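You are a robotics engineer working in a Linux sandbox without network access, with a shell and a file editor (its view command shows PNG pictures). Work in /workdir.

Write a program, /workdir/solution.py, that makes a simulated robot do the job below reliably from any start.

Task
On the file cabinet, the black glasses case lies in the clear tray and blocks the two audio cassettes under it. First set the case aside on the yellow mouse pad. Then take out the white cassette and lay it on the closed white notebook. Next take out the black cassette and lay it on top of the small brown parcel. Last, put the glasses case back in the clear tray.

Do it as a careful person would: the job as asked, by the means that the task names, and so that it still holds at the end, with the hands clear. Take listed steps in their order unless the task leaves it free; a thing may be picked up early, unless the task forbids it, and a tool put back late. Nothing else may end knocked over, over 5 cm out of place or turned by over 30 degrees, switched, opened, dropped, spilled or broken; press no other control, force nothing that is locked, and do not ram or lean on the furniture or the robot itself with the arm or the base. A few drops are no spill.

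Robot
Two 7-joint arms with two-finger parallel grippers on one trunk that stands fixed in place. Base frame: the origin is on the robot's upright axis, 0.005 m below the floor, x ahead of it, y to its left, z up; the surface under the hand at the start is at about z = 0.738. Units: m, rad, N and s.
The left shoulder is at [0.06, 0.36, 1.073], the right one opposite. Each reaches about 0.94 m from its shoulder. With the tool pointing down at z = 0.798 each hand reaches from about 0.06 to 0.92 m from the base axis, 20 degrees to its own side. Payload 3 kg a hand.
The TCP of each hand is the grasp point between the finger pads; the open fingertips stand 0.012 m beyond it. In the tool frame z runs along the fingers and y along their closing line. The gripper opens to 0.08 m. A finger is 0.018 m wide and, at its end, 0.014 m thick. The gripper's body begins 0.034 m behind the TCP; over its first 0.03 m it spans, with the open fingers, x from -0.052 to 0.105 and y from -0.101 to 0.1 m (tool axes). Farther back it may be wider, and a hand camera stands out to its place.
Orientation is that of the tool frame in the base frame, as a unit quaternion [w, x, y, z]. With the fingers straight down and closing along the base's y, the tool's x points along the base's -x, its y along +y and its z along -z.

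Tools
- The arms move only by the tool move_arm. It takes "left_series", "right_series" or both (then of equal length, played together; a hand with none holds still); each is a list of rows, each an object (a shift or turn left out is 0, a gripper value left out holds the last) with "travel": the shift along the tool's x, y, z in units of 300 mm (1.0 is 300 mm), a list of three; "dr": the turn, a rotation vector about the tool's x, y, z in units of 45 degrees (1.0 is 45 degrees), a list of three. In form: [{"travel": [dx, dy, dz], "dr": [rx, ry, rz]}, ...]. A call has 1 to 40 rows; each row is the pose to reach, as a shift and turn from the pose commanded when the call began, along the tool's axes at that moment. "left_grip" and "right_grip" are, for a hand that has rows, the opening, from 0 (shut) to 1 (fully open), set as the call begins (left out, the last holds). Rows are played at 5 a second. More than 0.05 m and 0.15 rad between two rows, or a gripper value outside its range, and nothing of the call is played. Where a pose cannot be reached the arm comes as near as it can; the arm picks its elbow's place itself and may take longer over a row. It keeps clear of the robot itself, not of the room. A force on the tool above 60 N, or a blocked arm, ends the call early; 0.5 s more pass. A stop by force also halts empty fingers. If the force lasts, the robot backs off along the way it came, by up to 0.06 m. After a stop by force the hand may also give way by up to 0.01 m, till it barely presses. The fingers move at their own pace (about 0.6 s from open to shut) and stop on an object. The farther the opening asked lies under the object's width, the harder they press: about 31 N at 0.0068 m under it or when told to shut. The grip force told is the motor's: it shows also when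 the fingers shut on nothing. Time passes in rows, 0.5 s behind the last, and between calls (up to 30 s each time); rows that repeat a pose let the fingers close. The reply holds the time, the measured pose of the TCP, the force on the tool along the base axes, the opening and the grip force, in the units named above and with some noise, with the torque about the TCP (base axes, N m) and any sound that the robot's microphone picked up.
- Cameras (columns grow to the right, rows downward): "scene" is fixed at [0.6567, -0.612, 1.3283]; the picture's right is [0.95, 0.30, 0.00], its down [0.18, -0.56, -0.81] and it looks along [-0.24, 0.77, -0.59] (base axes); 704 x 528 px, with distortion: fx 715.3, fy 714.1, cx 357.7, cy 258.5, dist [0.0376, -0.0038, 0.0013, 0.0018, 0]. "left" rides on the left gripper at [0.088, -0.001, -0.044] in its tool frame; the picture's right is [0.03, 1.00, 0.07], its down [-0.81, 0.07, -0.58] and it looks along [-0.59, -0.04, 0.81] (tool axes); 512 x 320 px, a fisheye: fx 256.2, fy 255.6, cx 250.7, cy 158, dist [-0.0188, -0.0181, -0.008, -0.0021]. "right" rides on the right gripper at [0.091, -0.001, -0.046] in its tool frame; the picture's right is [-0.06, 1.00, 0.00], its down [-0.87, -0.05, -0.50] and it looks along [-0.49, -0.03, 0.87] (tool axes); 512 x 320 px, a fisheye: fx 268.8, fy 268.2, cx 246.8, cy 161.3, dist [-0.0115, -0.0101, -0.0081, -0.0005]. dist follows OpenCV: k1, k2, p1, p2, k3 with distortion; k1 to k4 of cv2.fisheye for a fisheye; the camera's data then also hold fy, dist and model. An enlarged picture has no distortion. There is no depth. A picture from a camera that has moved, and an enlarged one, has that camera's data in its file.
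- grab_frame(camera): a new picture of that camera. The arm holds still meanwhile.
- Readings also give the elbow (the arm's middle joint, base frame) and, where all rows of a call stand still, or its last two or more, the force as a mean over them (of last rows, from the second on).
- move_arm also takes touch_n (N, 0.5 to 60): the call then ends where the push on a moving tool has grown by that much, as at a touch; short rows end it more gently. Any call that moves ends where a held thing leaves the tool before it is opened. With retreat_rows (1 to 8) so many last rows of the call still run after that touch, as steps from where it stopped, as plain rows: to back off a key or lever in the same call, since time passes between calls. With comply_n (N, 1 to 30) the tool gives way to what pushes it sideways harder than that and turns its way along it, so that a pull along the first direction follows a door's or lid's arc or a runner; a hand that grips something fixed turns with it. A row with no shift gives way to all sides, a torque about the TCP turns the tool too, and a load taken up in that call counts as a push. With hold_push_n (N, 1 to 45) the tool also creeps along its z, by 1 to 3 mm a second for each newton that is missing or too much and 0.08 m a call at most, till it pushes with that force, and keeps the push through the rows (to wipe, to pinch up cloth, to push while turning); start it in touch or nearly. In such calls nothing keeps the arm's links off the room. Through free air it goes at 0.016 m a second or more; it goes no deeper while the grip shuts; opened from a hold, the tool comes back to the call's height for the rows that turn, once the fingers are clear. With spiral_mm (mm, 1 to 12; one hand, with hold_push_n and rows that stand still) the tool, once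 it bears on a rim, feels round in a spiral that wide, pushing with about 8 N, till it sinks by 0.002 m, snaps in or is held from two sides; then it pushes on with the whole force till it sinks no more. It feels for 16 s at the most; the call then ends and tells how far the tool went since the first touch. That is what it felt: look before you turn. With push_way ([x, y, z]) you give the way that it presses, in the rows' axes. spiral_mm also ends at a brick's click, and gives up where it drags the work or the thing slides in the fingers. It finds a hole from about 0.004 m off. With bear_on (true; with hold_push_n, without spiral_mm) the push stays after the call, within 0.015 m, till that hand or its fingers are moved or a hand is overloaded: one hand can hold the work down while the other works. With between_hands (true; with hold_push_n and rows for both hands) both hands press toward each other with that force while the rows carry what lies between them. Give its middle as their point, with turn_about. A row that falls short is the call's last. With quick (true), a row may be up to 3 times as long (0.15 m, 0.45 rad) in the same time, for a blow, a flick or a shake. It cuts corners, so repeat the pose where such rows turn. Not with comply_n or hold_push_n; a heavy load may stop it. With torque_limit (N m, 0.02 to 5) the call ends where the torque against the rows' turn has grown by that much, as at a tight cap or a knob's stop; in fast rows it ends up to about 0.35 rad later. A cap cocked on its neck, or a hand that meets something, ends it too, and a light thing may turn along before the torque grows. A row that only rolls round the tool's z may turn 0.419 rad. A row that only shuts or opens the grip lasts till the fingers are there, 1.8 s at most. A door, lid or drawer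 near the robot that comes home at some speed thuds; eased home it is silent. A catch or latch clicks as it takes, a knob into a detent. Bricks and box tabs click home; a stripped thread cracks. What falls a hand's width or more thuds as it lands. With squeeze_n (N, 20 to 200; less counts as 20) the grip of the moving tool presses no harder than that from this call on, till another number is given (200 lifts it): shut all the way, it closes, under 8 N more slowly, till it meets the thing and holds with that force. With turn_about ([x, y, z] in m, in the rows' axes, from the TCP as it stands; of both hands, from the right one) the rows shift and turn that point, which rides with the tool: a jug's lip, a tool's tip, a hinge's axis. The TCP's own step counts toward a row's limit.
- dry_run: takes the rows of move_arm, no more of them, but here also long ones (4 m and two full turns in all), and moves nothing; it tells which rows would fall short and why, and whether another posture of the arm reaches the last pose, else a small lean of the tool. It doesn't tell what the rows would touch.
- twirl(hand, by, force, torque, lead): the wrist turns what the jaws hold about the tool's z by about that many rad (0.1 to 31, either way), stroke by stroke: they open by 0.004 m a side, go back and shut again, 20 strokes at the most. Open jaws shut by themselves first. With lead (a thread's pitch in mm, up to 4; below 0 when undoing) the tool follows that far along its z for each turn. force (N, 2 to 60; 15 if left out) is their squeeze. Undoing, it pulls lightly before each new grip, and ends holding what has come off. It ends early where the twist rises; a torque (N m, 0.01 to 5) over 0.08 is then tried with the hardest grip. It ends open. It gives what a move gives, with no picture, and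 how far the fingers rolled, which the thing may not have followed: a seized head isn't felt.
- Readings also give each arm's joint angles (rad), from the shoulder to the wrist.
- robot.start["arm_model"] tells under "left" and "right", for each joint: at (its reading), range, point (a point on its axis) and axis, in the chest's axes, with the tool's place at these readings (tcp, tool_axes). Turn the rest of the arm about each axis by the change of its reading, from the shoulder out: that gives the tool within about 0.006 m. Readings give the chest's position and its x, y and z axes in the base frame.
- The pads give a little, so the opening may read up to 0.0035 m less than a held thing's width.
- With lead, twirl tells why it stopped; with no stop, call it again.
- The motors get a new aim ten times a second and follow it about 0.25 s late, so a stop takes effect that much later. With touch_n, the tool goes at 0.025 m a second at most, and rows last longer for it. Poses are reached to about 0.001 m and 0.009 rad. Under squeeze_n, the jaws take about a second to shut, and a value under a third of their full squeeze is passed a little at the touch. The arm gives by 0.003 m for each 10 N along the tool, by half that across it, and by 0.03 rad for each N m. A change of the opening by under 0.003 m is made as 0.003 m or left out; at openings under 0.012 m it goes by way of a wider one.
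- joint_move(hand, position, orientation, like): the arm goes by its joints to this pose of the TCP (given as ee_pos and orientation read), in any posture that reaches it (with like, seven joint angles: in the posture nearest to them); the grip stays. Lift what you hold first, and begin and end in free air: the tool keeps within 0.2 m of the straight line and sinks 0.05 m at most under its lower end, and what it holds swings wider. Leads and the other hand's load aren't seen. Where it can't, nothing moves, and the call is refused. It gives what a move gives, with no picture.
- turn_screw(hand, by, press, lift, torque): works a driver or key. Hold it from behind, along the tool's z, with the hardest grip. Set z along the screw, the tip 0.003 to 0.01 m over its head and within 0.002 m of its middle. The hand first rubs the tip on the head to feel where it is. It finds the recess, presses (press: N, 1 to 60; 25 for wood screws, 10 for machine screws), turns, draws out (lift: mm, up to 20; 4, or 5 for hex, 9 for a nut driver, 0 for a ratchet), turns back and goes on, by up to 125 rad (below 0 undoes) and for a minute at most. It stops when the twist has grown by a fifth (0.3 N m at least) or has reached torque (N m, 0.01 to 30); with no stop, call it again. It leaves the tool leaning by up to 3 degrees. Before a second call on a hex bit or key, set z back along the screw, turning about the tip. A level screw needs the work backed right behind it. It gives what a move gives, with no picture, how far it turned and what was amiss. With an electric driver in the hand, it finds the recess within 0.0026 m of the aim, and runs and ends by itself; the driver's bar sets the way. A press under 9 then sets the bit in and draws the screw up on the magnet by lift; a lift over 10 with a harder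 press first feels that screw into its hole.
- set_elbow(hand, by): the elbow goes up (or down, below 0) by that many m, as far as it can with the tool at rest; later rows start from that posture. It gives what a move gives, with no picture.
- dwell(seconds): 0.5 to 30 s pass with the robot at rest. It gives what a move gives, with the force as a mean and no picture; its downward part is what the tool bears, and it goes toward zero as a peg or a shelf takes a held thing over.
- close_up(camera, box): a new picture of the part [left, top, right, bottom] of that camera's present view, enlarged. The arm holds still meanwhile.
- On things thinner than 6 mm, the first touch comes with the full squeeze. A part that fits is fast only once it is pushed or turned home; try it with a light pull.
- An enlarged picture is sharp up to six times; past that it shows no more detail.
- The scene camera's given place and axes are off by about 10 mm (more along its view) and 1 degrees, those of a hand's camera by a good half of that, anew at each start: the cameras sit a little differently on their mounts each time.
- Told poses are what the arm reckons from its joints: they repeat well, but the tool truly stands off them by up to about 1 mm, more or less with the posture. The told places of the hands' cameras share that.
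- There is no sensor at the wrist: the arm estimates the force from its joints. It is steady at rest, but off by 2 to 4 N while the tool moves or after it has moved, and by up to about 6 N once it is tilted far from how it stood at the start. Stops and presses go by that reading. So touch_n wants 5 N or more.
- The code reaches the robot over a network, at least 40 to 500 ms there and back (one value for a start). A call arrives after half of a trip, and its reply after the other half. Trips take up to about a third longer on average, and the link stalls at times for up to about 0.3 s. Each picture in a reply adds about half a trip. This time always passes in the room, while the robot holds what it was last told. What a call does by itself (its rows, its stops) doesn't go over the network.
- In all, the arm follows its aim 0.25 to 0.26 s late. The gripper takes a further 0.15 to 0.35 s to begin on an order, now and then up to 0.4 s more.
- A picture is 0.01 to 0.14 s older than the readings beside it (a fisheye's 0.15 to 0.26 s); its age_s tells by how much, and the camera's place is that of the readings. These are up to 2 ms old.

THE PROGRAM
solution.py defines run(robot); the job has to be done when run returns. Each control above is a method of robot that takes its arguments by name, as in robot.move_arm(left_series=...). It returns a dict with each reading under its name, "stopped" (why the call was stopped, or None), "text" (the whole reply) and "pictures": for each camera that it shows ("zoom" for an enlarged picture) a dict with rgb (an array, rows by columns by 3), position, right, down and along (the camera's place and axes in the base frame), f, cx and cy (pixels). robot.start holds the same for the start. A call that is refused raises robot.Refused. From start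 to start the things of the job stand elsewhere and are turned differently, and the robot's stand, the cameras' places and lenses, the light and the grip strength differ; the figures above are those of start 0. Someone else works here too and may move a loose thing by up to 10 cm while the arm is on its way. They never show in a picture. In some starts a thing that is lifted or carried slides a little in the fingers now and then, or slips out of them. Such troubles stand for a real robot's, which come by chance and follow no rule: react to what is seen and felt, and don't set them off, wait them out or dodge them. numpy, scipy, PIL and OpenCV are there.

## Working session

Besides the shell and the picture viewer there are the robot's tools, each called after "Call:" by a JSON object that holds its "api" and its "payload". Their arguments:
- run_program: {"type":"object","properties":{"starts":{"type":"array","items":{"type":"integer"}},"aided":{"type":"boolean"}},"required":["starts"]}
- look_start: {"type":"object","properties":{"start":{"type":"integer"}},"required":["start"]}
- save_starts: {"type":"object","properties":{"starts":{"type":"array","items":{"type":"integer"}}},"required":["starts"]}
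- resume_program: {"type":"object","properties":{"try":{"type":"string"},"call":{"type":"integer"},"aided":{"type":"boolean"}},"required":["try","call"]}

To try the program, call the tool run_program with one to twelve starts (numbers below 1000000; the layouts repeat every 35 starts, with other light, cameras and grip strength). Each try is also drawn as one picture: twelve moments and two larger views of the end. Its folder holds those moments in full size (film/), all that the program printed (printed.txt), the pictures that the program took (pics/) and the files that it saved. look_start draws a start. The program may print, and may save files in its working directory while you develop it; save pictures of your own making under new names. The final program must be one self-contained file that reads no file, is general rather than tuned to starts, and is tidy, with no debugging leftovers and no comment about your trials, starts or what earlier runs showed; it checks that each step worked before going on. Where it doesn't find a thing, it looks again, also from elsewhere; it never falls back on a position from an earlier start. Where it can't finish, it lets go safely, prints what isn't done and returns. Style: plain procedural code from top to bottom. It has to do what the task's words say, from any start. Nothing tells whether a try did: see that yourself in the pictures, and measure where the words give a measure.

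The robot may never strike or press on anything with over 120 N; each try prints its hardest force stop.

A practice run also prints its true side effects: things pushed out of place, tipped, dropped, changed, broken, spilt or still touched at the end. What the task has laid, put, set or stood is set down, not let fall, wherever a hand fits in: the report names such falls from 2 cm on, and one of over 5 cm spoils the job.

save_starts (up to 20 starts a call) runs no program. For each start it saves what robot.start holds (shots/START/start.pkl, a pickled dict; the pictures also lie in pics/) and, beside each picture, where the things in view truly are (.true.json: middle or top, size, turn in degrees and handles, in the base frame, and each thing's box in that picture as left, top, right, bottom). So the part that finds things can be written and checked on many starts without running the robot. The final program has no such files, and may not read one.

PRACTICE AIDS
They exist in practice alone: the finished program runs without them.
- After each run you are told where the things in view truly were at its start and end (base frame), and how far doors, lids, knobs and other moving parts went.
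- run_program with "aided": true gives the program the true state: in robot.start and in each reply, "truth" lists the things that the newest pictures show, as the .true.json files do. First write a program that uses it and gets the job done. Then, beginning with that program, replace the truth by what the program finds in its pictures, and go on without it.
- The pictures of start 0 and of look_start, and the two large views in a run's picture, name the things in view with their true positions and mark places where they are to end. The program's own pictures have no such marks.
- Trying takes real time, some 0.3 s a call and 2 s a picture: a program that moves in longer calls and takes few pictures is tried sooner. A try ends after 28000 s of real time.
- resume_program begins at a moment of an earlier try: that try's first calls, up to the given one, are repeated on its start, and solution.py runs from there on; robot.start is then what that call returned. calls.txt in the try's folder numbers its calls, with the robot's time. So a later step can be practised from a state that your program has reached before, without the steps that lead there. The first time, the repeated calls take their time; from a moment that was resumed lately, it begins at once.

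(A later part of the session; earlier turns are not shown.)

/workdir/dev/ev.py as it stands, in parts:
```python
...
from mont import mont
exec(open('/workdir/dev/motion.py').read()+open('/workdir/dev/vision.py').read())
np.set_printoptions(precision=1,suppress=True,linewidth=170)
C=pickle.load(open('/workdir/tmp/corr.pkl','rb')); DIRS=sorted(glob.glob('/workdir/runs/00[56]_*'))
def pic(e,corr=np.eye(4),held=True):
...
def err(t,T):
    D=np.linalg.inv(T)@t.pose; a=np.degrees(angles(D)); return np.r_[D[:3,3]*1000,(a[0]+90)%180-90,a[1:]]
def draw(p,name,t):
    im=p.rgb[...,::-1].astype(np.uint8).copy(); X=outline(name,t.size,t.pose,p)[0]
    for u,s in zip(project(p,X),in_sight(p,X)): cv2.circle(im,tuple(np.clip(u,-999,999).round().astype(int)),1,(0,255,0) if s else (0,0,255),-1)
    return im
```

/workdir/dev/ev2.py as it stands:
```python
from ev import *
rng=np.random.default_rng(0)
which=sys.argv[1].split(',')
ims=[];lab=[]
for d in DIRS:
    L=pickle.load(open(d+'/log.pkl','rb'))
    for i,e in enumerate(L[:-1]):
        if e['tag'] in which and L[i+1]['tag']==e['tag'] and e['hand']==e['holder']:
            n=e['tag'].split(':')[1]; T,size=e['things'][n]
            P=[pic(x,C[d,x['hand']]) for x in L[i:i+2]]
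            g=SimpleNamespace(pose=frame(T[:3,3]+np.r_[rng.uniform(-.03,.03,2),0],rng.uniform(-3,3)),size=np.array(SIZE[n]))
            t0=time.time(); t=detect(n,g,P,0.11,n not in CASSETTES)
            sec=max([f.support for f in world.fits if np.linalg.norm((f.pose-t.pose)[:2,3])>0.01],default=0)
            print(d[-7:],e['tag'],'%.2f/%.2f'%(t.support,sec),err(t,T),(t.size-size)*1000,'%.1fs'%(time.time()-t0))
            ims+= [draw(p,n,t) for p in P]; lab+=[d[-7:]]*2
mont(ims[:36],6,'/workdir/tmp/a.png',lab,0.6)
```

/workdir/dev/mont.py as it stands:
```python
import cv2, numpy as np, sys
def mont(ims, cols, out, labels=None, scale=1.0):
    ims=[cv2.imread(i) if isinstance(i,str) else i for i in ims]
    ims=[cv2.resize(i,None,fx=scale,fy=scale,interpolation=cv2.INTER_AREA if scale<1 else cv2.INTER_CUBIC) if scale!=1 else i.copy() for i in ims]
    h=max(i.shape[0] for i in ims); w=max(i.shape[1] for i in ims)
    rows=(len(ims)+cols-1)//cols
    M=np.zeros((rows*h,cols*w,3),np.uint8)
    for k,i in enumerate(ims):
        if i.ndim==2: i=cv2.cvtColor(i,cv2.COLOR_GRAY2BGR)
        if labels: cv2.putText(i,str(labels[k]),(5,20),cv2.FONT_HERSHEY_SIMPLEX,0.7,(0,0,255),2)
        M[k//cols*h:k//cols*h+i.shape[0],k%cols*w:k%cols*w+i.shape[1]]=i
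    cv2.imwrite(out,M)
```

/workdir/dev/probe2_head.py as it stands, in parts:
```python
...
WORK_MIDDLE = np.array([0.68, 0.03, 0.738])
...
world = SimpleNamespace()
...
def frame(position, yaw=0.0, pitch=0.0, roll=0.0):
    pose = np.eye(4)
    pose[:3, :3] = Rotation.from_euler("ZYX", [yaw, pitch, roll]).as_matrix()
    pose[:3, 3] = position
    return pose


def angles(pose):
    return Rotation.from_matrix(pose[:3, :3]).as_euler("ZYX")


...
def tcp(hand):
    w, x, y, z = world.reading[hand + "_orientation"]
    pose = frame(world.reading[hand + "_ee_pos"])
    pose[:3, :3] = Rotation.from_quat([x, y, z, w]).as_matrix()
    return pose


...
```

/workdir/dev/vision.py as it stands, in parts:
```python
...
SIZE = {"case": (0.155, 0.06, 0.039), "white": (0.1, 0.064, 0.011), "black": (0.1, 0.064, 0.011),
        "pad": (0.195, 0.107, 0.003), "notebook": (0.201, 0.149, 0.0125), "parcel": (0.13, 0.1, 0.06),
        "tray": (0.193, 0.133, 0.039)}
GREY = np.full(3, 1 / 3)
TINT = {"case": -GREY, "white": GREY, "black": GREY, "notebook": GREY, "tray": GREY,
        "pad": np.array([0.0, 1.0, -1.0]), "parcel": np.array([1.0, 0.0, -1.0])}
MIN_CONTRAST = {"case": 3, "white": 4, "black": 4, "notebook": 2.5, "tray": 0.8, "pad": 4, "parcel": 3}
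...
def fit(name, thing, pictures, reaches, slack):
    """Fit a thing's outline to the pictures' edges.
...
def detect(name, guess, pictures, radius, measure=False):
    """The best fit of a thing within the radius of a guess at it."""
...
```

```bash
cd /workdir/dev && python ev2.py pre:case
```

```text
_start6 pre:case 0.91/0.56 [ 0.4 -0.2 -0.5 -0.5  0.2  6.4] [-2.6 -3.6 -0.4] 0.2s
_start6 pre:case 0.87/0.25 [ 0.2  0.2 -0.6  0.  -1.1  4.2] [-3.6 -4.  -0.7] 0.2s
_start1 pre:case 0.89/0.82 [-0.4 -0.5 -0.4 -0.1  1.2  6.3] [-1.4 -3.4  0.4] 0.2s
_start1 pre:case 0.47/0.45 [ 71.7  -2.4   1.  -55.7   1.7   0.2] [-2.1 -3.7  0.2] 0.1s
start11 pre:case 0.93/0.59 [ 0.5  0.7  0.4 -0.1  0.5  8. ] [-3.1 -3.2 -0.8] 0.2s
start11 pre:case 0.79/0.47 [-2.4 -1.3  0.8 -1.  -2.7 -6.1] [ 1.7 -1.4  0.4] 0.2s
start11 pre:case 0.91/0.60 [-0.4  0.5  0.2 -0.5  0.7  4.4] [-4.8 -3.9 -1.2] 0.2s
start13 pre:case 0.92/0.65 [0.5 1.  0.9 0.  1.3 7.3] [-3.7 -3.6 -0.4] 0.2s
start13 pre:case 0.94/0.67 [-1.7  0.6 -0.2 -0.  -0.3 -6.4] [-4.3 -3.9 -0.6] 0.2s
start14 pre:case 0.93/0.56 [-0.2  0.6  1.1 -0.3  0.9  7.5] [-3.2 -2.8  0.2] 0.2s
start14 pre:case 0.91/0.70 [-0.7  0.4  0.  -0.5  0.7  1.9] [-4.1 -3.2 -0. ] 0.2s
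start14 pre:case 0.87/0.71 [-3.5  0.1 -1.1 -0.6 -1.2 -7.7] [-0.9 -1.9  0.8] 0.2s
start14 pre:case 0.92/0.67 [-0.   0.3  0.9 -0.5  0.8 -6.2] [-3.2 -2.8  0.2] 0.2s
start14 pre:case 0.92/0.49 [-0.3  0.6  2.  -0.3  0.7 10.7] [-3.7 -3.   0.1] 0.2s
start14 pre:case 0.93/0.62 [-0.2  0.5  1.3 -0.2  0.7 -2.4] [-3.4 -2.8  0.1] 0.2s
start14 pre:case 0.93/0.62 [-0.9  0.5  1.2 -0.4  0.1 -6.4] [-3.4 -2.9  0.1] 0.2s
start15 pre:case 0.94/0.62 [0.6 0.  1.9 0.2 1.  5.8] [-3.5 -3.7 -0.1] 0.2s
start15 pre:case 0.88/0.19 [-1.4  0.9  1.5 -0.3 -0.3  8.1] [-2.1 -3.2  0.2] 0.2s
start15 pre:case 0.92/0.53 [1.2 0.9 1.3 0.  0.7 4.9] [-5.5 -4.5 -0.6] 0.2s
start16 pre:case 0.93/0.68 [ 1.2  0.2  0.3 -0.4 -0.5 -8.3] [-4.1 -3.5 -1. ] 0.2s
start16 pre:case 0.94/0.27 [ 1.6  0.6  0.8 -0.5  0.1  6.5] [-5.9 -4.2 -1.5] 0.2s
start16 pre:case 0.94/0.25 [ 1.5  0.8  0.9 -0.2  0.6  8.7] [-5.4 -4.  -1.3] 0.2s
start16 pre:case 0.93/0.24 [ 0.6  1.   0.9 -0.4  0.5 -6.3] [-5.5 -4.  -1.4] 0.2s
start16 pre:case 0.94/0.35 [ 1.3  1.2  0.3 -0.9  0.6  8.4] [-5.3 -4.  -1.3] 0.2s
start19 pre:case 0.93/0.61 [-0.2  0.8 -0.2 -0.1  0.2  8.2] [-2.3 -2.9 -0.6] 0.2s
start19 pre:case 0.93/0.66 [0.1 0.6 0.1 0.  0.1 4.3] [-4.7 -3.8 -1.2] 0.2s
start19 pre:case 0.93/0.61 [ 0.2 -0.  -0.1  0.2 -0.   3.6] [-4.4 -3.7 -1.1] 0.2s
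start19 pre:case 0.47/0.21 [ 5.3 -0.1 -4.2  1.7 -4.3  6.7] [-3.9 -3.5 -1. ] 0.2s
_start2 pre:case 0.93/0.66 [ 0.2 -0.8  0.5  0.1  1.   8. ] [-2.8 -3.4 -0.2] 0.2s
_start2 pre:case 0.82/0.73 [-5.1  0.  -3.3 -0.5 -2.5 -6.6] [ 2.6 -1.3  1.1] 0.2s
_start2 pre:case 0.92/0.32 [ 0.4 -0.8  0.1 -0.1 -0.  -5.9] [-2.9 -3.4 -0.2] 0.2s
_start2 pre:case 0.93/0.68 [-0.  -0.6  0.1 -0.5  0.3  7.1] [-2.7 -3.4 -0.2] 0.2s
_start2 pre:case 0.92/0.50 [ 0.5 -0.8  0.4 -0.6  0.3 -6.2] [-3.  -3.5 -0.3] 0.2s
_start2 pre:case 0.93/0.68 [0.5 0.3 0.2 0.3 0.3 7.8] [-2.8 -3.4 -0.2] 0.2s
_start3 pre:case 0.90/0.69 [ 0.8 -0.2  0.7  0.2 -0.3  6.7] [-4.8 -3.7 -1.2] 0.2s
_start3 pre:case 0.92/0.33 [ 0.1 -0.1 -1.   0.1 -1.   4.8] [-4.8 -3.7 -1.2] 0.2s
_start5 pre:case 0.92/0.66 [-0.2 -0.1 -0.2 -0.8 -0.3 -8.8] [-2.  -3.2  0.2] 0.2s
_start5 pre:case 0.91/0.35 [ 0.1 -0.2  1.1 -0.2  0.6 -5.6] [-3.8 -3.9 -0.2] 0.2s
_start5 pre:case 0.91/0.49 [ 0.1 -0.4  0.6  0.4  0.3 -5.9] [-3.2 -3.6 -0.1] 0.2s
_start7 pre:case 0.94/0.57 [-0.6  0.4  0.7  0.2  1.5  9. ] [-2.  -2.5 -0.3] 0.2s
_start7 pre:case 0.89/0.66 [-5.8  0.4 -6.3 -0.  -0.  -4. ] [ 2.8 -0.6  0.9] 0.2s
_start7 pre:case 0.93/0.72 [-0.4 -0.1  0.4 -0.2  0.7  8.6] [-2.4 -2.6 -0.4] 0.2s
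_start7 pre:case 0.94/0.66 [-1.   0.2  0.4  0.2  0.5 -5.5] [-2.6 -2.7 -0.4] 0.2s
_start7 pre:case 0.92/0.68 [-0.9  0.1  0.8  0.2  1.1 10. ] [-2.2 -2.5 -0.3] 0.2s
_start7 pre:case 0.93/0.62 [-1.3  0.5  0.6 -0.2  0.5 -4.5] [-2.4 -2.6 -0.4] 0.2s
_start9 pre:case 0.93/0.68 [ 0.4  0.8  0.7 -0.5  0.2  8.4] [-2.9 -3.  -0.7] 0.2s
_start9 pre:case 0.94/0.34 [ 1.2  0.9  2.7  0.5  0.2 -6.5] [-7.2 -4.7 -1.8] 0.2s
_start9 pre:case 0.69/0.35 [  0.6   0.4   0.8  -2.   -2.7 -23.5] [-3.2 -3.1 -0.8] 0.2s
_start9 pre:case 0.60/0.53 [-49.2   1.5   4.6 -77.4  -3.6  -5.9] [-7.  -4.6 -1.7] 0.2s
_start9 pre:case 0.55/0.45 [  0.5  -2.1   2.8  -3.3  -0.8 -12.9] [-2.7 -3.  -0.7] 0.2s
_start9 pre:case 0.96/0.68 [ 1.7  0.7  5.5  0.3  1.1 -1.4] [-5.9 -4.2 -1.5] 0.2s
```

View /workdir/tmp/a.png

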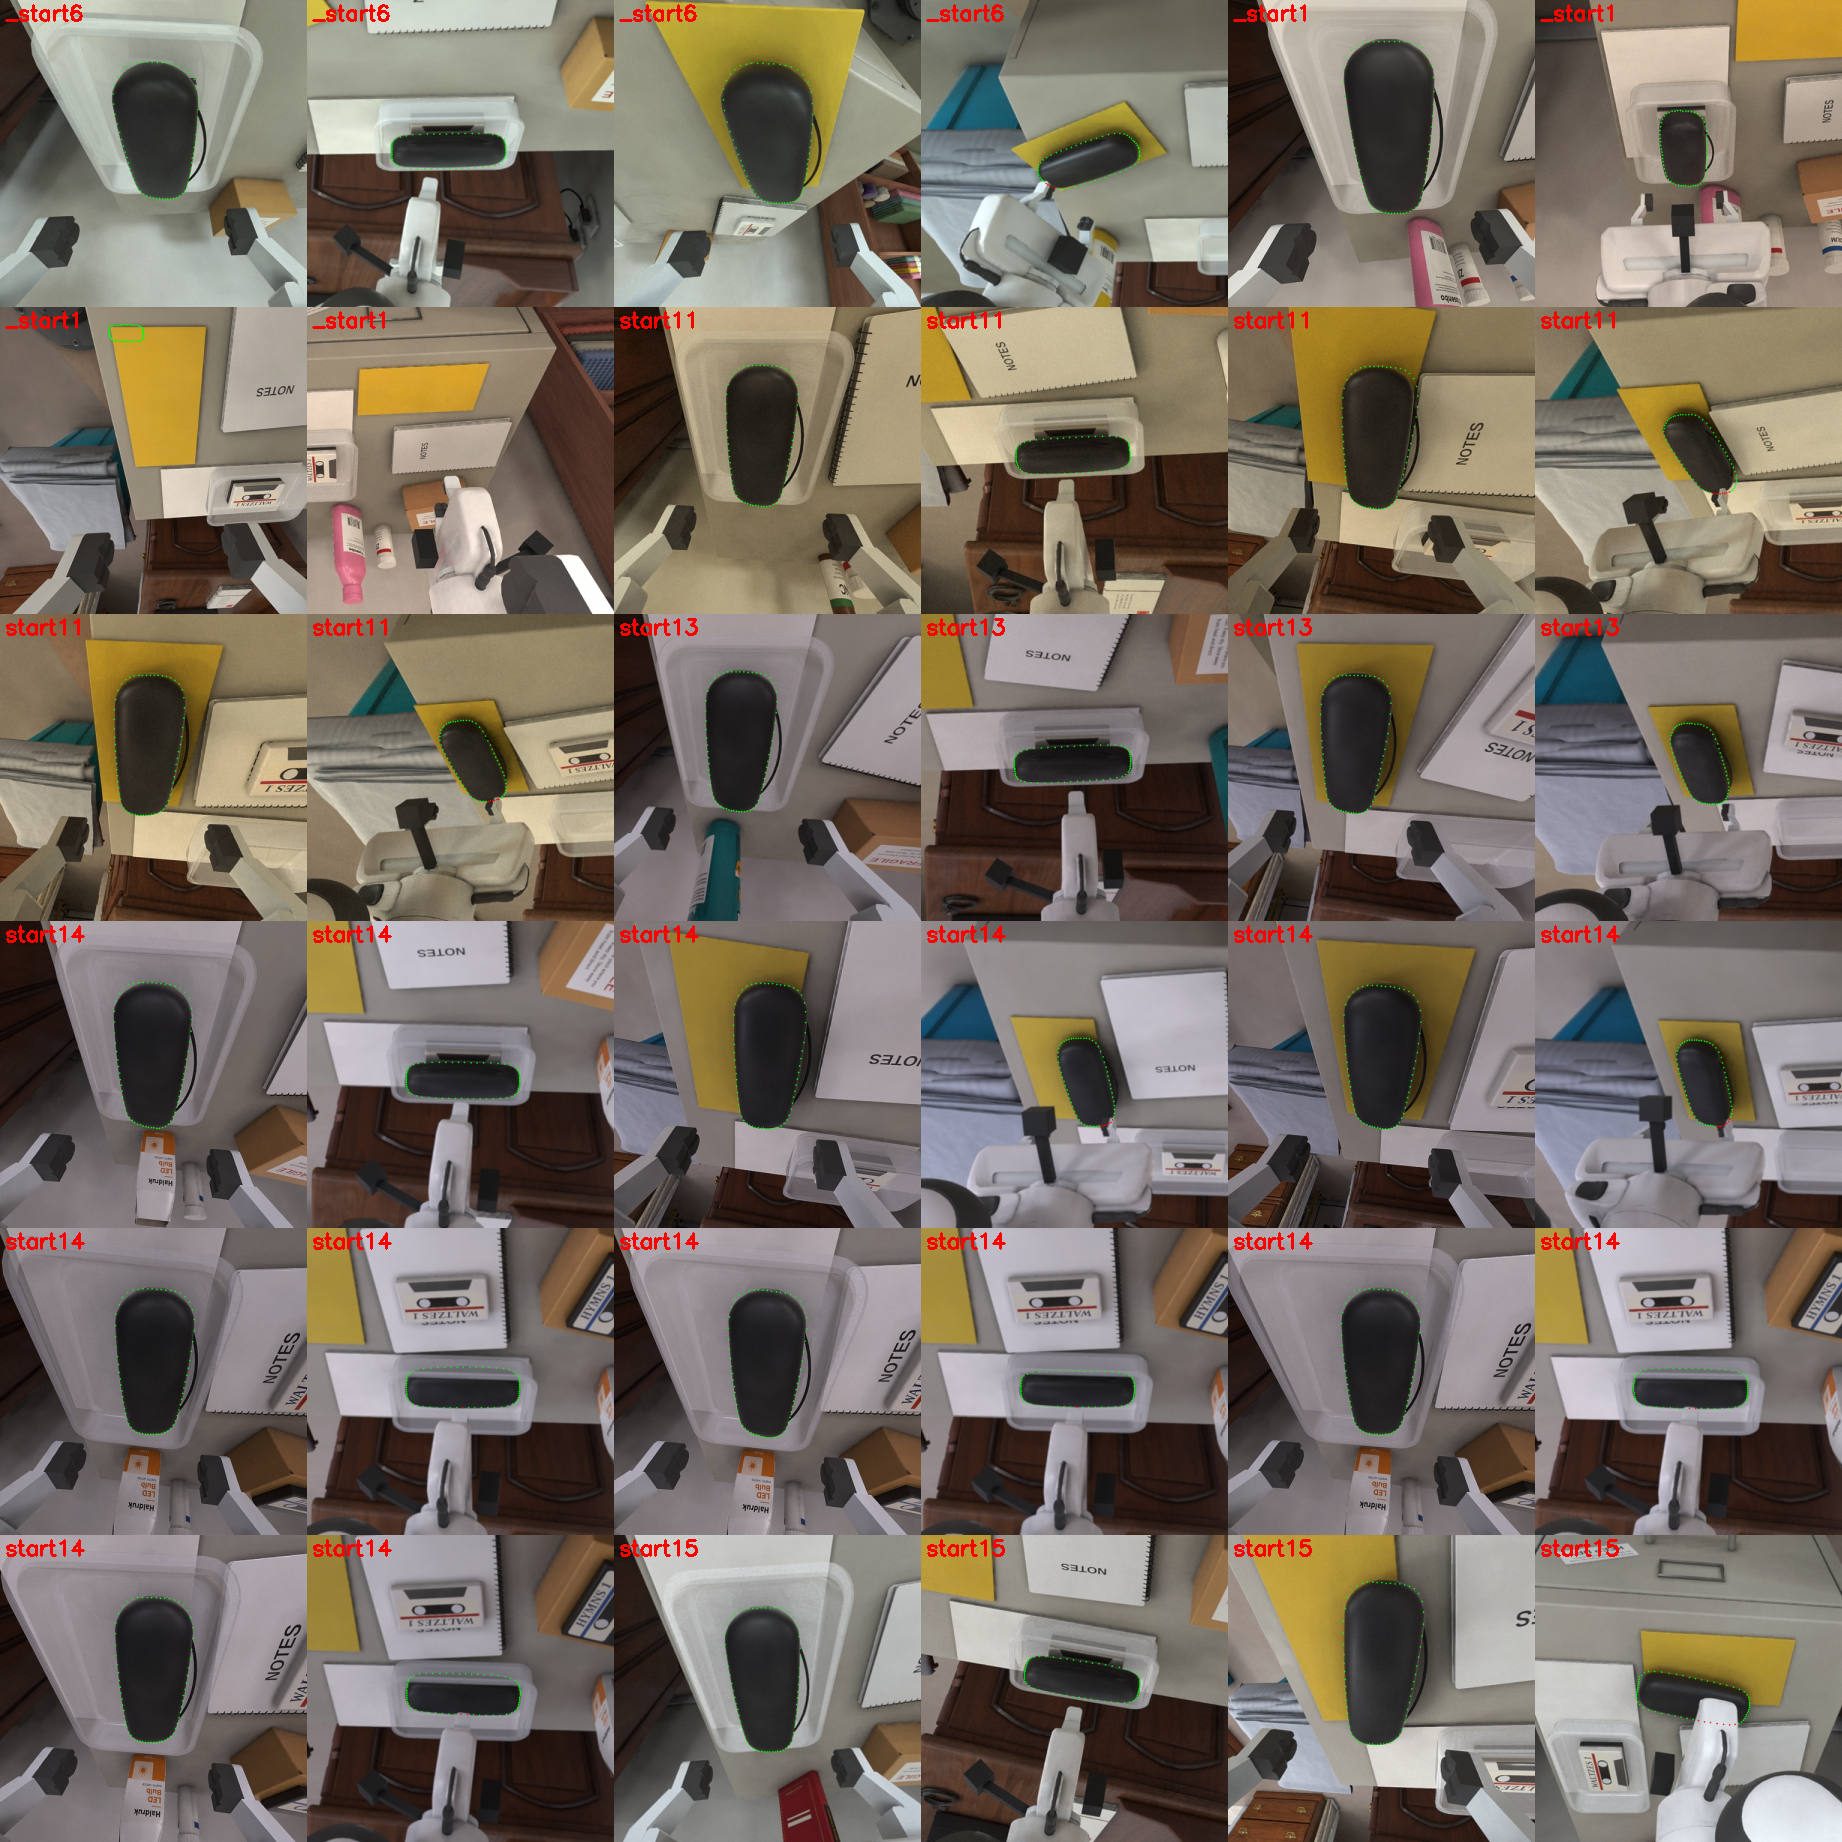

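```bash
cd /workdir/dev && python ev2.py over:pad,over:tray,over:notebook,over:parcel | sort -k2,2 -s
```

```text
_start6 over:notebook 0.93/0.62 [ 1.1 -2.7  0.  -0.   0.   0. ] [-0.6 -5.8 -0.5] 0.1s
start11 over:notebook 0.96/0.67 [-0.  -3.1  0.  -0.   0.   0. ] [-0.7 -5.4 -0.5] 0.1s
start13 over:notebook 0.92/0.53 [ 2.1 -2.4  0.   0.5  0.   0. ] [-2.  -2.3 -0.5] 0.1s
start14 over:notebook 0.96/0.51 [ 0.1 -3.4  0.   0.4  0.   0. ] [-0.6 -5.2  0.5] 0.1s
start15 over:notebook 0.98/0.69 [-0.4 -3.   0.  -0.7  0.   0. ] [-0.2 -5.7 -0.5] 0.1s
start16 over:notebook 0.97/0.73 [-3.3 -3.5  0.   0.   0.   0. ] [-2.6 -8.3  0.5] 0.1s
_start2 over:notebook 0.96/0.55 [-0.5 -4.6  0.  -0.2  0.   0. ] [-1.7 -4.9 -0.5] 0.1s
_start3 over:notebook 0.98/0.60 [-0.2 -3.1  0.   0.1  0.   0. ] [-0.6 -4.5  0.5] 0.1s
_start5 over:notebook 0.95/0.56 [-1.1 -3.1  0.  -0.   0.   0. ] [ 2.8 -6.2 -0.5] 0.1s
_start7 over:notebook 0.96/0.65 [-0.5 -3.9  0.   0.4  0.   0. ] [-1.6 -5.3  0.5] 0.1s
_start9 over:notebook 0.98/0.68 [ 1.8 -3.   0.  -0.3  0.   0. ] [ 3.  -5.9 -0.5] 0.1s
_start6 over:pad 0.95/0.55 [ 0.2 -0.2  0.  -0.1  0.   0. ] [-1.8  0.1  0. ] 0.1s
_start1 over:pad 1.00/0.08 [ 1.  -0.2  0.  -0.4  0.   0. ] [-1.6 -2.8  0. ] 0.1s
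start11 over:pad 0.98/0.43 [ 0.1 -0.8  0.  -0.2  0.   0. ] [-2.3 -1.4  0. ] 0.1s
start11 over:pad 0.98/0.46 [ 0.1 -0.8  0.  -0.2  0.   0. ] [-2.3 -1.4  0. ] 0.1s
start13 over:pad 0.98/0.00 [ 1.6 -0.1  0.   0.3  0.   0. ] [-1.7 -1.4  0. ] 0.1s
start14 over:pad 0.97/0.52 [ 0.1 -0.3  0.  -0.4  0.   0. ] [-1.5 -0.5  0. ] 0.1s
start14 over:pad 0.98/0.04 [ 0.2 -0.4  0.  -0.4  0.   0. ] [-1.8 -0.6  0. ] 0.1s
start15 over:pad 0.96/0.44 [-0.3 -1.   0.  -0.1  0.   0. ] [-0.8 -1.4  0. ] 0.1s
start15 over:pad 0.98/0.61 [-0.8  0.4  0.   0.2  0.   0. ] [-1.4 -1.4  0. ] 0.1s
start16 over:pad 0.95/0.56 [-0.4 -1.   0.   0.2  0.   0. ] [-0.2 -1.6  0. ] 0.1s
start16 over:pad 0.98/0.50 [-0.5 -1.2  0.   0.1  0.   0. ] [-0.6 -2.1  0. ] 0.1s
start19 over:pad 1.00/0.13 [0.5 0.4 0.  0.1 0.  0. ] [-2.5 -1.4  0. ] 0.1s
start19 over:pad 1.00/0.12 [0.5 0.5 0.  0.1 0.  0. ] [-2.1 -1.2  0. ] 0.1s
_start2 over:pad 0.99/0.47 [-0.4 -0.5  0.   0.3  0.   0. ] [ 0.3 -1.2  0. ] 0.1s
_start3 over:pad 0.77/0.38 [-1.8 -0.5  0.   0.3  0.   0. ] [-4.3 -1.1  0. ] 0.1s
_start5 over:pad 0.97/0.39 [ 0.2 -0.5  0.  -0.1  0.   0. ] [ 1.1 -0.7  0. ] 0.1s
_start5 over:pad 0.97/0.06 [ 0.3 -0.5  0.  -0.1  0.   0. ] [ 1.  -0.7  0. ] 0.1s
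_start7 over:pad 0.94/0.15 [ 1.  -0.9  0.   0.1  0.   0. ] [ 0.2 -0.6  0. ] 0.1s
_start9 over:pad 0.97/0.58 [ 0.4 -0.4  0.  -0.3  0.   0. ] [-0.6 -0.9  0. ] 0.1s
_start6 over:parcel 0.91/0.00 [ 0.6 -1.5  0.  -0.2  0.   0. ] [-2.4 -0.9  0. ] 0.1s
start11 over:parcel 0.96/0.54 [-0.  -0.3  0.  -0.6  0.   0. ] [-1.3 -0.5  0. ] 0.1s
start13 over:parcel 0.91/0.43 [ 2.  -0.1  0.   0.6  0.   0. ] [-2.8 -1.6  0. ] 0.1s
start14 over:parcel 0.97/0.52 [ 0.5  1.1  0.  -0.1  0.   0. ] [-1.  -0.6  0. ] 0.1s
start15 over:parcel 0.94/0.47 [-0.1  0.3  0.  -0.8  0.   0. ] [-0.8 -0.8  0. ] 0.1s
start16 over:parcel 0.91/0.48 [-2.2 -0.9  0.  -0.4  0.   0. ] [-4.6 -1.1  0. ] 0.1s
_start2 over:parcel 0.95/0.18 [-0.2 -0.8  0.  -0.4  0.   0. ] [-1.5  0.   0. ] 0.1s
_start3 over:parcel 0.98/0.52 [ 0.5 -0.2  0.  -0.6  0.   0. ] [-1.9 -1.3  0. ] 0.1s
_start5 over:parcel 0.98/0.45 [-0.3  0.   0.   0.   0.   0. ] [-0.9 -0.8  0. ] 0.1s
_start7 over:parcel 0.96/0.58 [ 0.1 -0.5  0.  -0.   0.   0. ] [-0.4 -0.4  0. ] 0.1s
_start9 over:parcel 0.97/0.51 [ 0.4 -1.   0.  -0.3  0.   0. ] [-0.  -0.8  0. ] 0.1s
_start6 over:tray 0.74/0.60 [-0.4  0.5  0.  -0.7  0.   0. ] [8.7 9.4 0. ] 0.2s
start11 over:tray 0.77/0.66 [-0.1  0.3  0.   0.5  0.   0. ] [8.7 8.6 0. ] 0.2s
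start13 over:tray 0.83/0.54 [-0.2 -1.3  0.   0.4  0.   0. ] [10.6 10.6 -1. ] 0.2s
start14 over:tray 0.63/0.52 [-1.3  1.4  0.   2.3  0.   0. ] [10.7  7.4  1. ] 0.1s
start15 over:tray 0.87/0.68 [-0.4  0.4  0.   0.3  0.   0. ] [8.9 9.9 0. ] 0.1s
start16 over:tray 0.65/0.59 [-64.6  25.3   0.  -89.2   0.    0. ] [ 1.3 -0.2 -2. ] 0.2s
_start2 over:tray 0.65/0.45 [-2.6  0.9  0.   1.4  0.   0. ] [13.9  6.7  2. ] 0.2s
_start3 over:tray 0.76/0.74 [-16.3   7.3   0.    1.7   0.    0. ] [-8.6 -0.4 -2. ] 0.2s
_start5 over:tray 0.84/0.54 [ 0.3  0.2  0.  -0.2  0.   0. ] [11.2 11.1  0. ] 0.2s
_start7 over:tray 0.68/0.46 [-2.7  3.   0.   2.9  0.   0. ] [14.9  8.4  2. ] 0.2s
_start9 over:tray 0.74/0.58 [-7.2 -0.7  0.  -1.4  0.   0. ] [-1.9  9.9 -2. ] 0.2s
```

View /workdir/tmp/a.png

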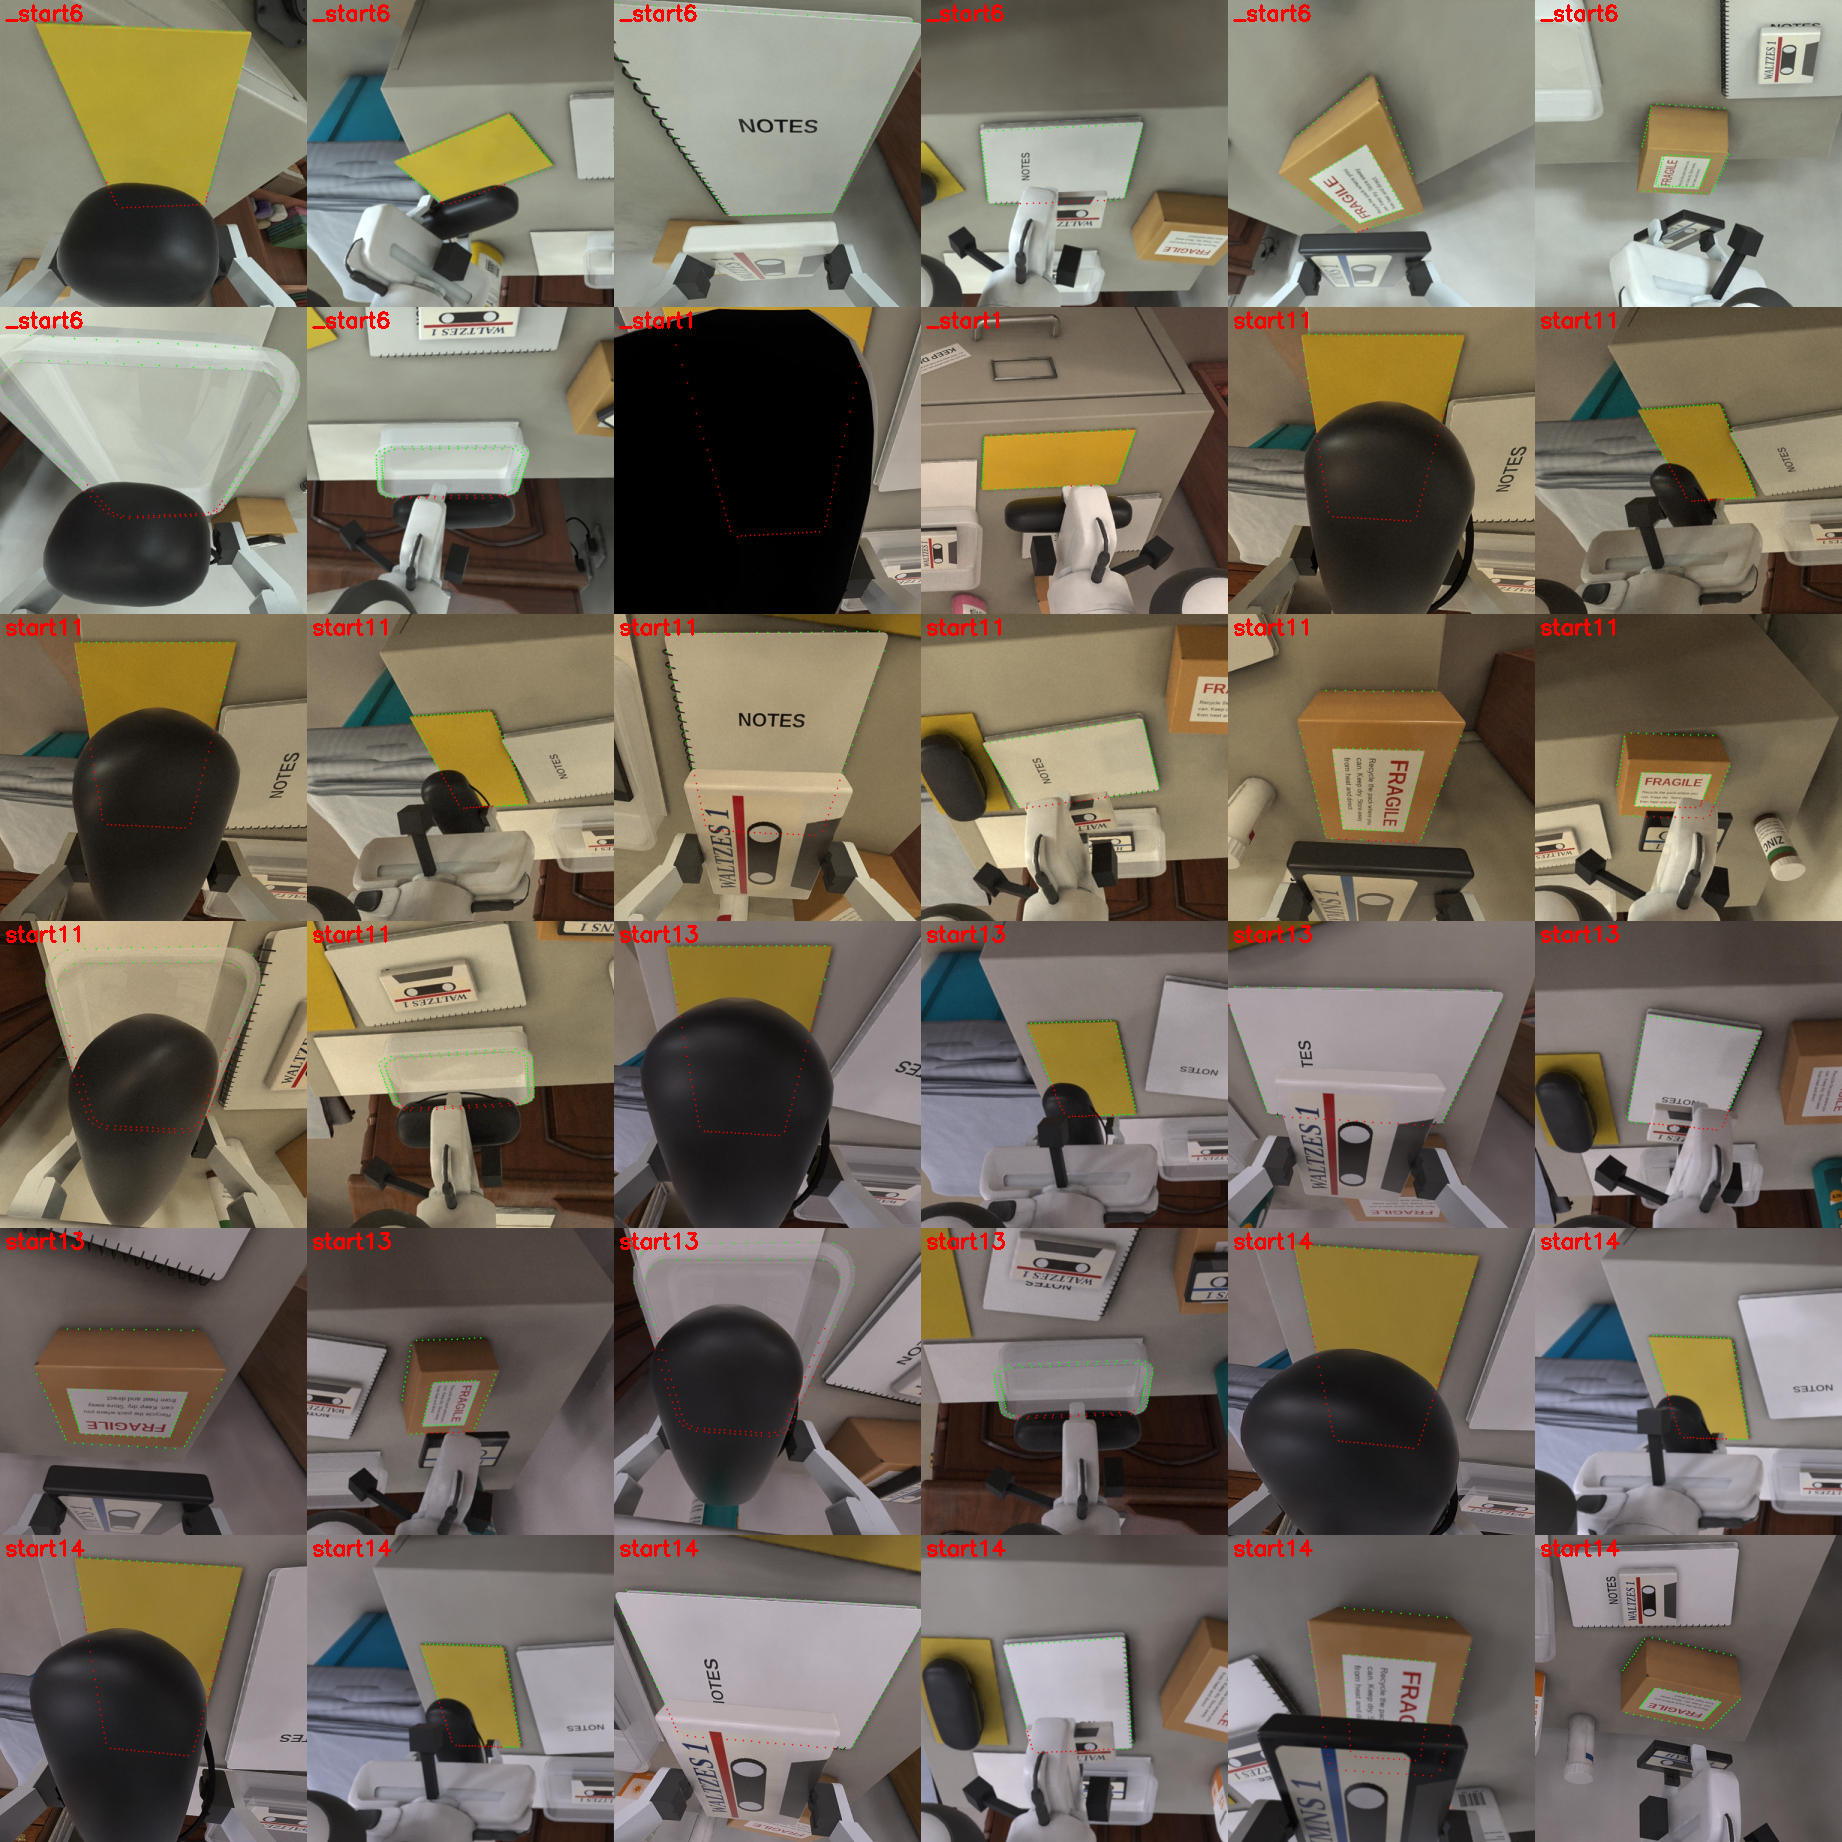

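```bash
cd /workdir/dev && python - <<'EOF'
import re
s=open('vision.py').read()
s=s.replace('''"notebook": (0.201, 0.149, 0.0125)''','''"notebook": (0.2, 0.143, 0.0125)''').replace('''"tray": (0.193, 0.133, 0.039)''','''"tray": (0.195, 0.136, 0.039)''')
s=s.replace('''TINT = {"case": -GREY, "white": GREY, "black": GREY, "notebook": GREY, "tray": GREY,
        "pad": np.array([0.0, 1.0, -1.0]), "parcel": np.array([1.0, 0.0, -1.0])}''','''TINT = {"case": np.array([-0.6, -0.4, 0.0]), "white": GREY, "black": GREY, "tray": GREY,
        "pad": np.array([0.0, 1.0, -1.0]), "notebook": np.array([0.0, 0.2, 0.8]), "parcel": np.array([1.0, 0.0, -1.0])}''')
open('vision.py','w').write(s)
EOF
cat > ev3.py <<'EOF'
from ev import *
C2={}
for d in DIRS:
    L=pickle.load(open(d+'/log.pkl','rb')); F=[e for e in L if e['tag']=='first']; Th=F[0]['things']
    g=SimpleNamespace(pose=frame(WORK_MIDDLE),size=np.array(SIZE['pad']))
    t=detect('pad',g,[pic(F[0])],0.42,True); t2=detect('pad',g,[pic(F[0]),pic(F[1])],0.42,True)
    for h in ('left','right'):
        P=[pic(e) for e in L if e['tag']=='calib' and e['hand']==h]
        t,c=fit('pad',t,P,[.03,.03,.015,.008,.004,.002,.002],np.r_[.05,.05,.02,0,0,.3,.05,.05,[.007]*3,[.012]*3])
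        D=np.linalg.inv(C[d,h])@c; C2[d,h]=c
        print(d[-7:],h[0],len(P),'%.2f %.2f'%(t2.support,t.support),err(t,Th['pad'][0])[:4],(t.size-Th['pad'][1])[:2]*1000,D[:3,3]*1000,np.degrees(angles(D))*10)
e=[x for x in L if x['hand']=='right']
for x in e[8:12]:
    p=pic(x); print((np.linalg.inv(tcp('right'))@p.pose)[:3,2]*100,p.centre,p.focal)
pickle.dump(C2,open('/workdir/tmp/corr2.pkl','wb'))
EOF
python ev3.py
```

```text
_start6 l 7 0.72 0.99 [ 0.9  0.9 -0.3 -0.1] [-1.7 -0.9] [ 0.  -0.2  0.7] [-0.6 -0.1 -0.2]
_start6 r 7 0.72 0.99 [ 0.7 -0.3  0.4 -0.3] [-0.7 -0.5] [ 0.1  0.  -0.1] [-0.3 -0.2 -0.1]
_start1 l 7 0.64 0.99 [-0.7 -0.3 -0.2  0.1] [-1.  -0.9] [ 0.1  0.2 -0.4] [-0.6 -0.2  0. ]
_start1 r 7 0.64 0.99 [-0.1 -0.3 -0.7  0.1] [-2.  -1.3] [ 0.2 -0.1  0.4] [-5.1 -0.3 -0.1]
start11 l 6 0.91 0.99 [0.5 0.  0.2 0.1] [-1.1 -0.8] [-0.2  0.3  0.2] [0.8 0.3 0.3]
start11 r 7 0.91 0.99 [ 1.   0.1 -0.3  0.3] [-1.1 -0.5] [-0.1  0.   0.1] [-3.6  0.2 -0.1]
start13 l 6 0.65 0.99 [ 1.3  0.4  1.1 -0.5] [-1.2 -1.4] [-0.1  0.3 -0. ] [ 2.6 -0.   0.3]
start13 r 7 0.65 0.99 [ 1.9 -0.4 -0.3  0.1] [-1.3 -1. ] [ 0.1  0.1 -0. ] [ 0.8 -0.2  0.1]
start14 l 7 0.82 0.99 [0.5 0.2 0.7 0.2] [-0.9 -0.5] [ 0. -0.  0.] [-3.1  0.1 -0.1]
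start14 r 7 0.82 0.99 [0.5 0.7 0.2 0.2] [-1.  -0.2] [ 0.  -0.1 -0.2] [-3.2 -0.  -0.2]
start15 l 6 0.76 1.00 [-0.  -0.3  2.1  0.1] [-0.7 -1.1] [-0.1  0.1 -0.4] [ 1. -0. -0.]
start15 r 7 0.76 0.99 [-0.6 -0.1  0.3  0.1] [-1.7 -1.4] [-0.   0.1  0.4] [ 0.8 -0.1  0.2]
start16 l 6 0.87 1.00 [-0.1 -0.3  0.5  0.4] [-0.5 -1. ] [-0.  -0.1 -0.2] [-0.3  0.1 -0.2]
start16 r 7 0.87 1.00 [-0.8 -0.4 -0.4  0.5] [-0.8 -1. ] [0. 0. 0.] [-1.6  0.1  0. ]
start19 l 7 0.99 0.99 [-0.1  0.4 -1.   0.2] [-0.4 -0.4] [ 0.   0.1 -0.3] [ 0.5 -0.1  0.1]
start19 r 7 0.99 0.99 [-0.8  0.2 -0.3  0.4] [-0.6 -0.3] [ 0.  -0.1 -0.4] [-1.5  0.  -0.2]
_start2 l 6 0.82 0.99 [-0.6 -0.1 -0.4  0.1] [-0.6 -1. ] [ 0.  -0.1  0.8] [-1.8  0.1 -0.1]
_start2 r 7 0.82 0.99 [-0.9 -0.5 -1.1  0.4] [-0.8 -0.7] [ 0.  -0.1  0.2] [-0.3 -0.1 -0.1]
_start3 l 7 0.62 0.99 [ 0.3  0.3 -1.   0.2] [-0.9 -0.9] [-0.1  0.   0.3] [-4.   0.2 -0. ]
_start3 r 7 0.62 1.00 [ 0.3  0.  -0.1  0.3] [-1.  -1.1] [ 0.  -0.1  0.1] [ 0.9 -0.  -0.1]
_start5 l 7 0.87 0.99 [ 0.7 -0.  -0.8 -0.2] [-1.1 -1.1] [-0.1 -0.1  0.4] [ 1.7  0.2 -0.1]
_start5 r 7 0.87 0.99 [-0.2 -0.5 -0.3 -0.2] [-0.5 -1. ] [-0.1 -0.1  0.5] [ 0.3  0.1 -0.2]
_start7 l 7 0.67 0.99 [-0.  -0.5 -0.4  0.3] [-0.9 -0.7] [-0.2  0.   1.2] [4.4 0.  0.2]
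_start7 r 7 0.67 0.99 [ 0.5 -0.3  0.   0.3] [-1.2 -0.6] [-0.   0.   0.5] [1.2 0.1 0.1]
_start9 l 7 0.52 0.99 [ 0.3 -0.1  0.5 -0. ] [-0.4 -0.9] [-0.1 -0.   0.1] [-0.7  0.2 -0.1]
_start9 r 7 0.52 0.99 [ 0.6  0.2  0.7 -0.1] [-1.1 -1. ] [-0.1  0.  -0.1] [-2.6  0.2 -0. ]
[-62.5  -5.8  77.9] [256.1 258.1] 353.0
[-62.5  -5.7  77.9] [258.3 256.2] 353.5
[-62.4  -5.5  77.9] [256.1 255.4] 353.4
[-62.6  -5.4  77.8] [257.5 256.7] 670.2
```

```bash
cd /workdir/dev && cat > ev4.py <<'EOF'
from ev import *
L=pickle.load(open(DIRS[2]+'/log.pkl','rb'))
for x in [e for e in L if e['hand']=='left'][7:12]:
    p=pic(x); print(x['tag'],(np.linalg.inv(tcp('left'))@p.pose)[:3,2]*100,p.centre,p.focal)
rng=np.random.default_rng(0); ims=[];lab=[]
for d in DIRS:
    L=pickle.load(open(d+'/log.pkl','rb')); size=np.array(SIZE['tray']); s=d[-7:]; seen=set()
    for i,e in enumerate(L[:-1]):
        if e['tag'] in ('pre:case','pre:white','pre:black','over:tray') and L[i+1]['tag']==e['tag'] and e['hand']==e['holder'] and e['tag'] not in seen:
            seen.add(e['tag']); n='tray'; T,sz=e['things'][n]
            P=[pic(x,C[d,x['hand']]) for x in L[i:i+2]]
            g=SimpleNamespace(pose=frame(T[:3,3]+np.r_[rng.uniform(-.03,.03,2),0],rng.uniform(-3,3)),size=size)
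            t=detect(n,g,P,0.11,e['tag']!='over:tray'); size=t.size
            sec=max([f.support for f in world.fits if np.linalg.norm((f.pose-t.pose)[:2,3])>0.005],default=0)
            s+=' | %.2f/%.2f %s'%(t.support,sec,np.r_[err(t,T)[[0,1,3]],(t.size-sz)[:2]*1000].round().astype(int))
            if e['tag']=='pre:black': ims+= [draw(p,n,t) for p in P]; lab+=[d[-7:]]*2
    print(s,sz*1000)
mont(ims[:12],4,'/workdir/tmp/a.png',lab,0.95)
EOF
python ev4.py
```

```text
pre:case [-51.6  -2.1  85.6] [266.3  25. ] 950.4
over:pad [-51.6  -2.1  85.6] [526.2 205. ] 821.5
after:case [-51.6  -2.1  85.6] [525.8 185.6] 796.5
pre:case [-51.6  -2.1  85.6] [492.3 170.7] 823.6
over:pad [-51.6  -2.1  85.6] [526.2 205. ] 821.5
_start6 | 0.71/0.48 [-1  0  0  9 10] | 0.77/0.56 [-1  1 -1  9  9] | 0.78/0.57 [-1  0 -1  9  9] | 0.74/0.61 [ 0  1 -1  9  9] [187. 128.  39.]
_start1 | 0.77/0.70 [-2  0  0 12  8] [190. 130.  40.]
start11 | 0.80/0.64 [ 0  0  0 10  8] | 0.82/0.61 [0 0 0 9 8] | 0.80/0.67 [0 0 0 9 8] | 0.78/0.64 [0 0 0 9 8] [185. 127.  39.]
start13 | 0.79/0.75 [-1 -2  0 10 10] | 0.80/0.70 [-1 -1  0 10  9] | 0.80/0.62 [-1 -1  0 11  9] | 0.81/0.64 [ 0 -2  0 11  9] [188. 128.  40.]
start14 | 0.71/0.48 [ 0 -1  0  9  9] | 0.70/0.46 [-4 -1  0 16  8] | 0.77/0.55 [ 0 -1  0 11  9] | 0.60/0.44 [ 0 -1 -1 11  9] [180. 123.  38.]
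start15 | 0.84/0.68 [0 1 0 9 9] | 0.84/0.60 [ 0  0  0  9 10] | 0.83/0.64 [0 0 0 9 9] | 0.87/0.69 [0 1 0 9 9] [184. 126.  39.]
start16 | 0.76/0.70 [-2  0  0 13 10] | 0.83/0.63 [ 0  0  0 10  9] | 0.79/0.70 [-2  0  0 13  9] | 0.81/0.66 [-2  0  0 13  9] [195. 133.  41.]
start19 | 0.74/0.62 [-1 -1  0 12  9] [185. 127.  39.]
_start2 | 0.69/0.54 [-2  0  0 12  7] | 0.75/0.61 [-3  0  0 12  6] | 0.69/0.60 [-3  0  0 12  6] | 0.69/0.50 [-1  1  1 12  6] [178. 122.  37.]
_start3 | 0.78/0.74 [ 0  0  0  9 11] | 0.74/0.63 [-1  0  0 12 11] | 0.78/0.66 [-1  0  0 12 10] | 0.80/0.64 [-2  0  0 12 10] [195. 133.  41.]
_start5 | 0.83/0.75 [ 1  0  0 13 10] | 0.81/0.69 [ 1  0  0 12 10] | 0.81/0.69 [ 1  0  0 12 11] | 0.84/0.57 [ 1  0  0 12 11] [184. 126.  39.]
_start7 | 0.69/0.52 [-2  1  0 14  8] | 0.75/0.55 [-2  0  1 12  8] | 0.68/0.51 [-4  0  1 15  7] | 0.68/0.55 [-3  3  4 15  7] [177. 121.  37.]
_start9 | 0.74/0.60 [-5  0  0  1 12] | 0.78/0.78 [ 0  0  0 11 11] | 0.80/0.55 [ 0  0  0 16 11] | 0.66/0.54 [ 1  0  0 16 11] [195. 133.  41.]
```

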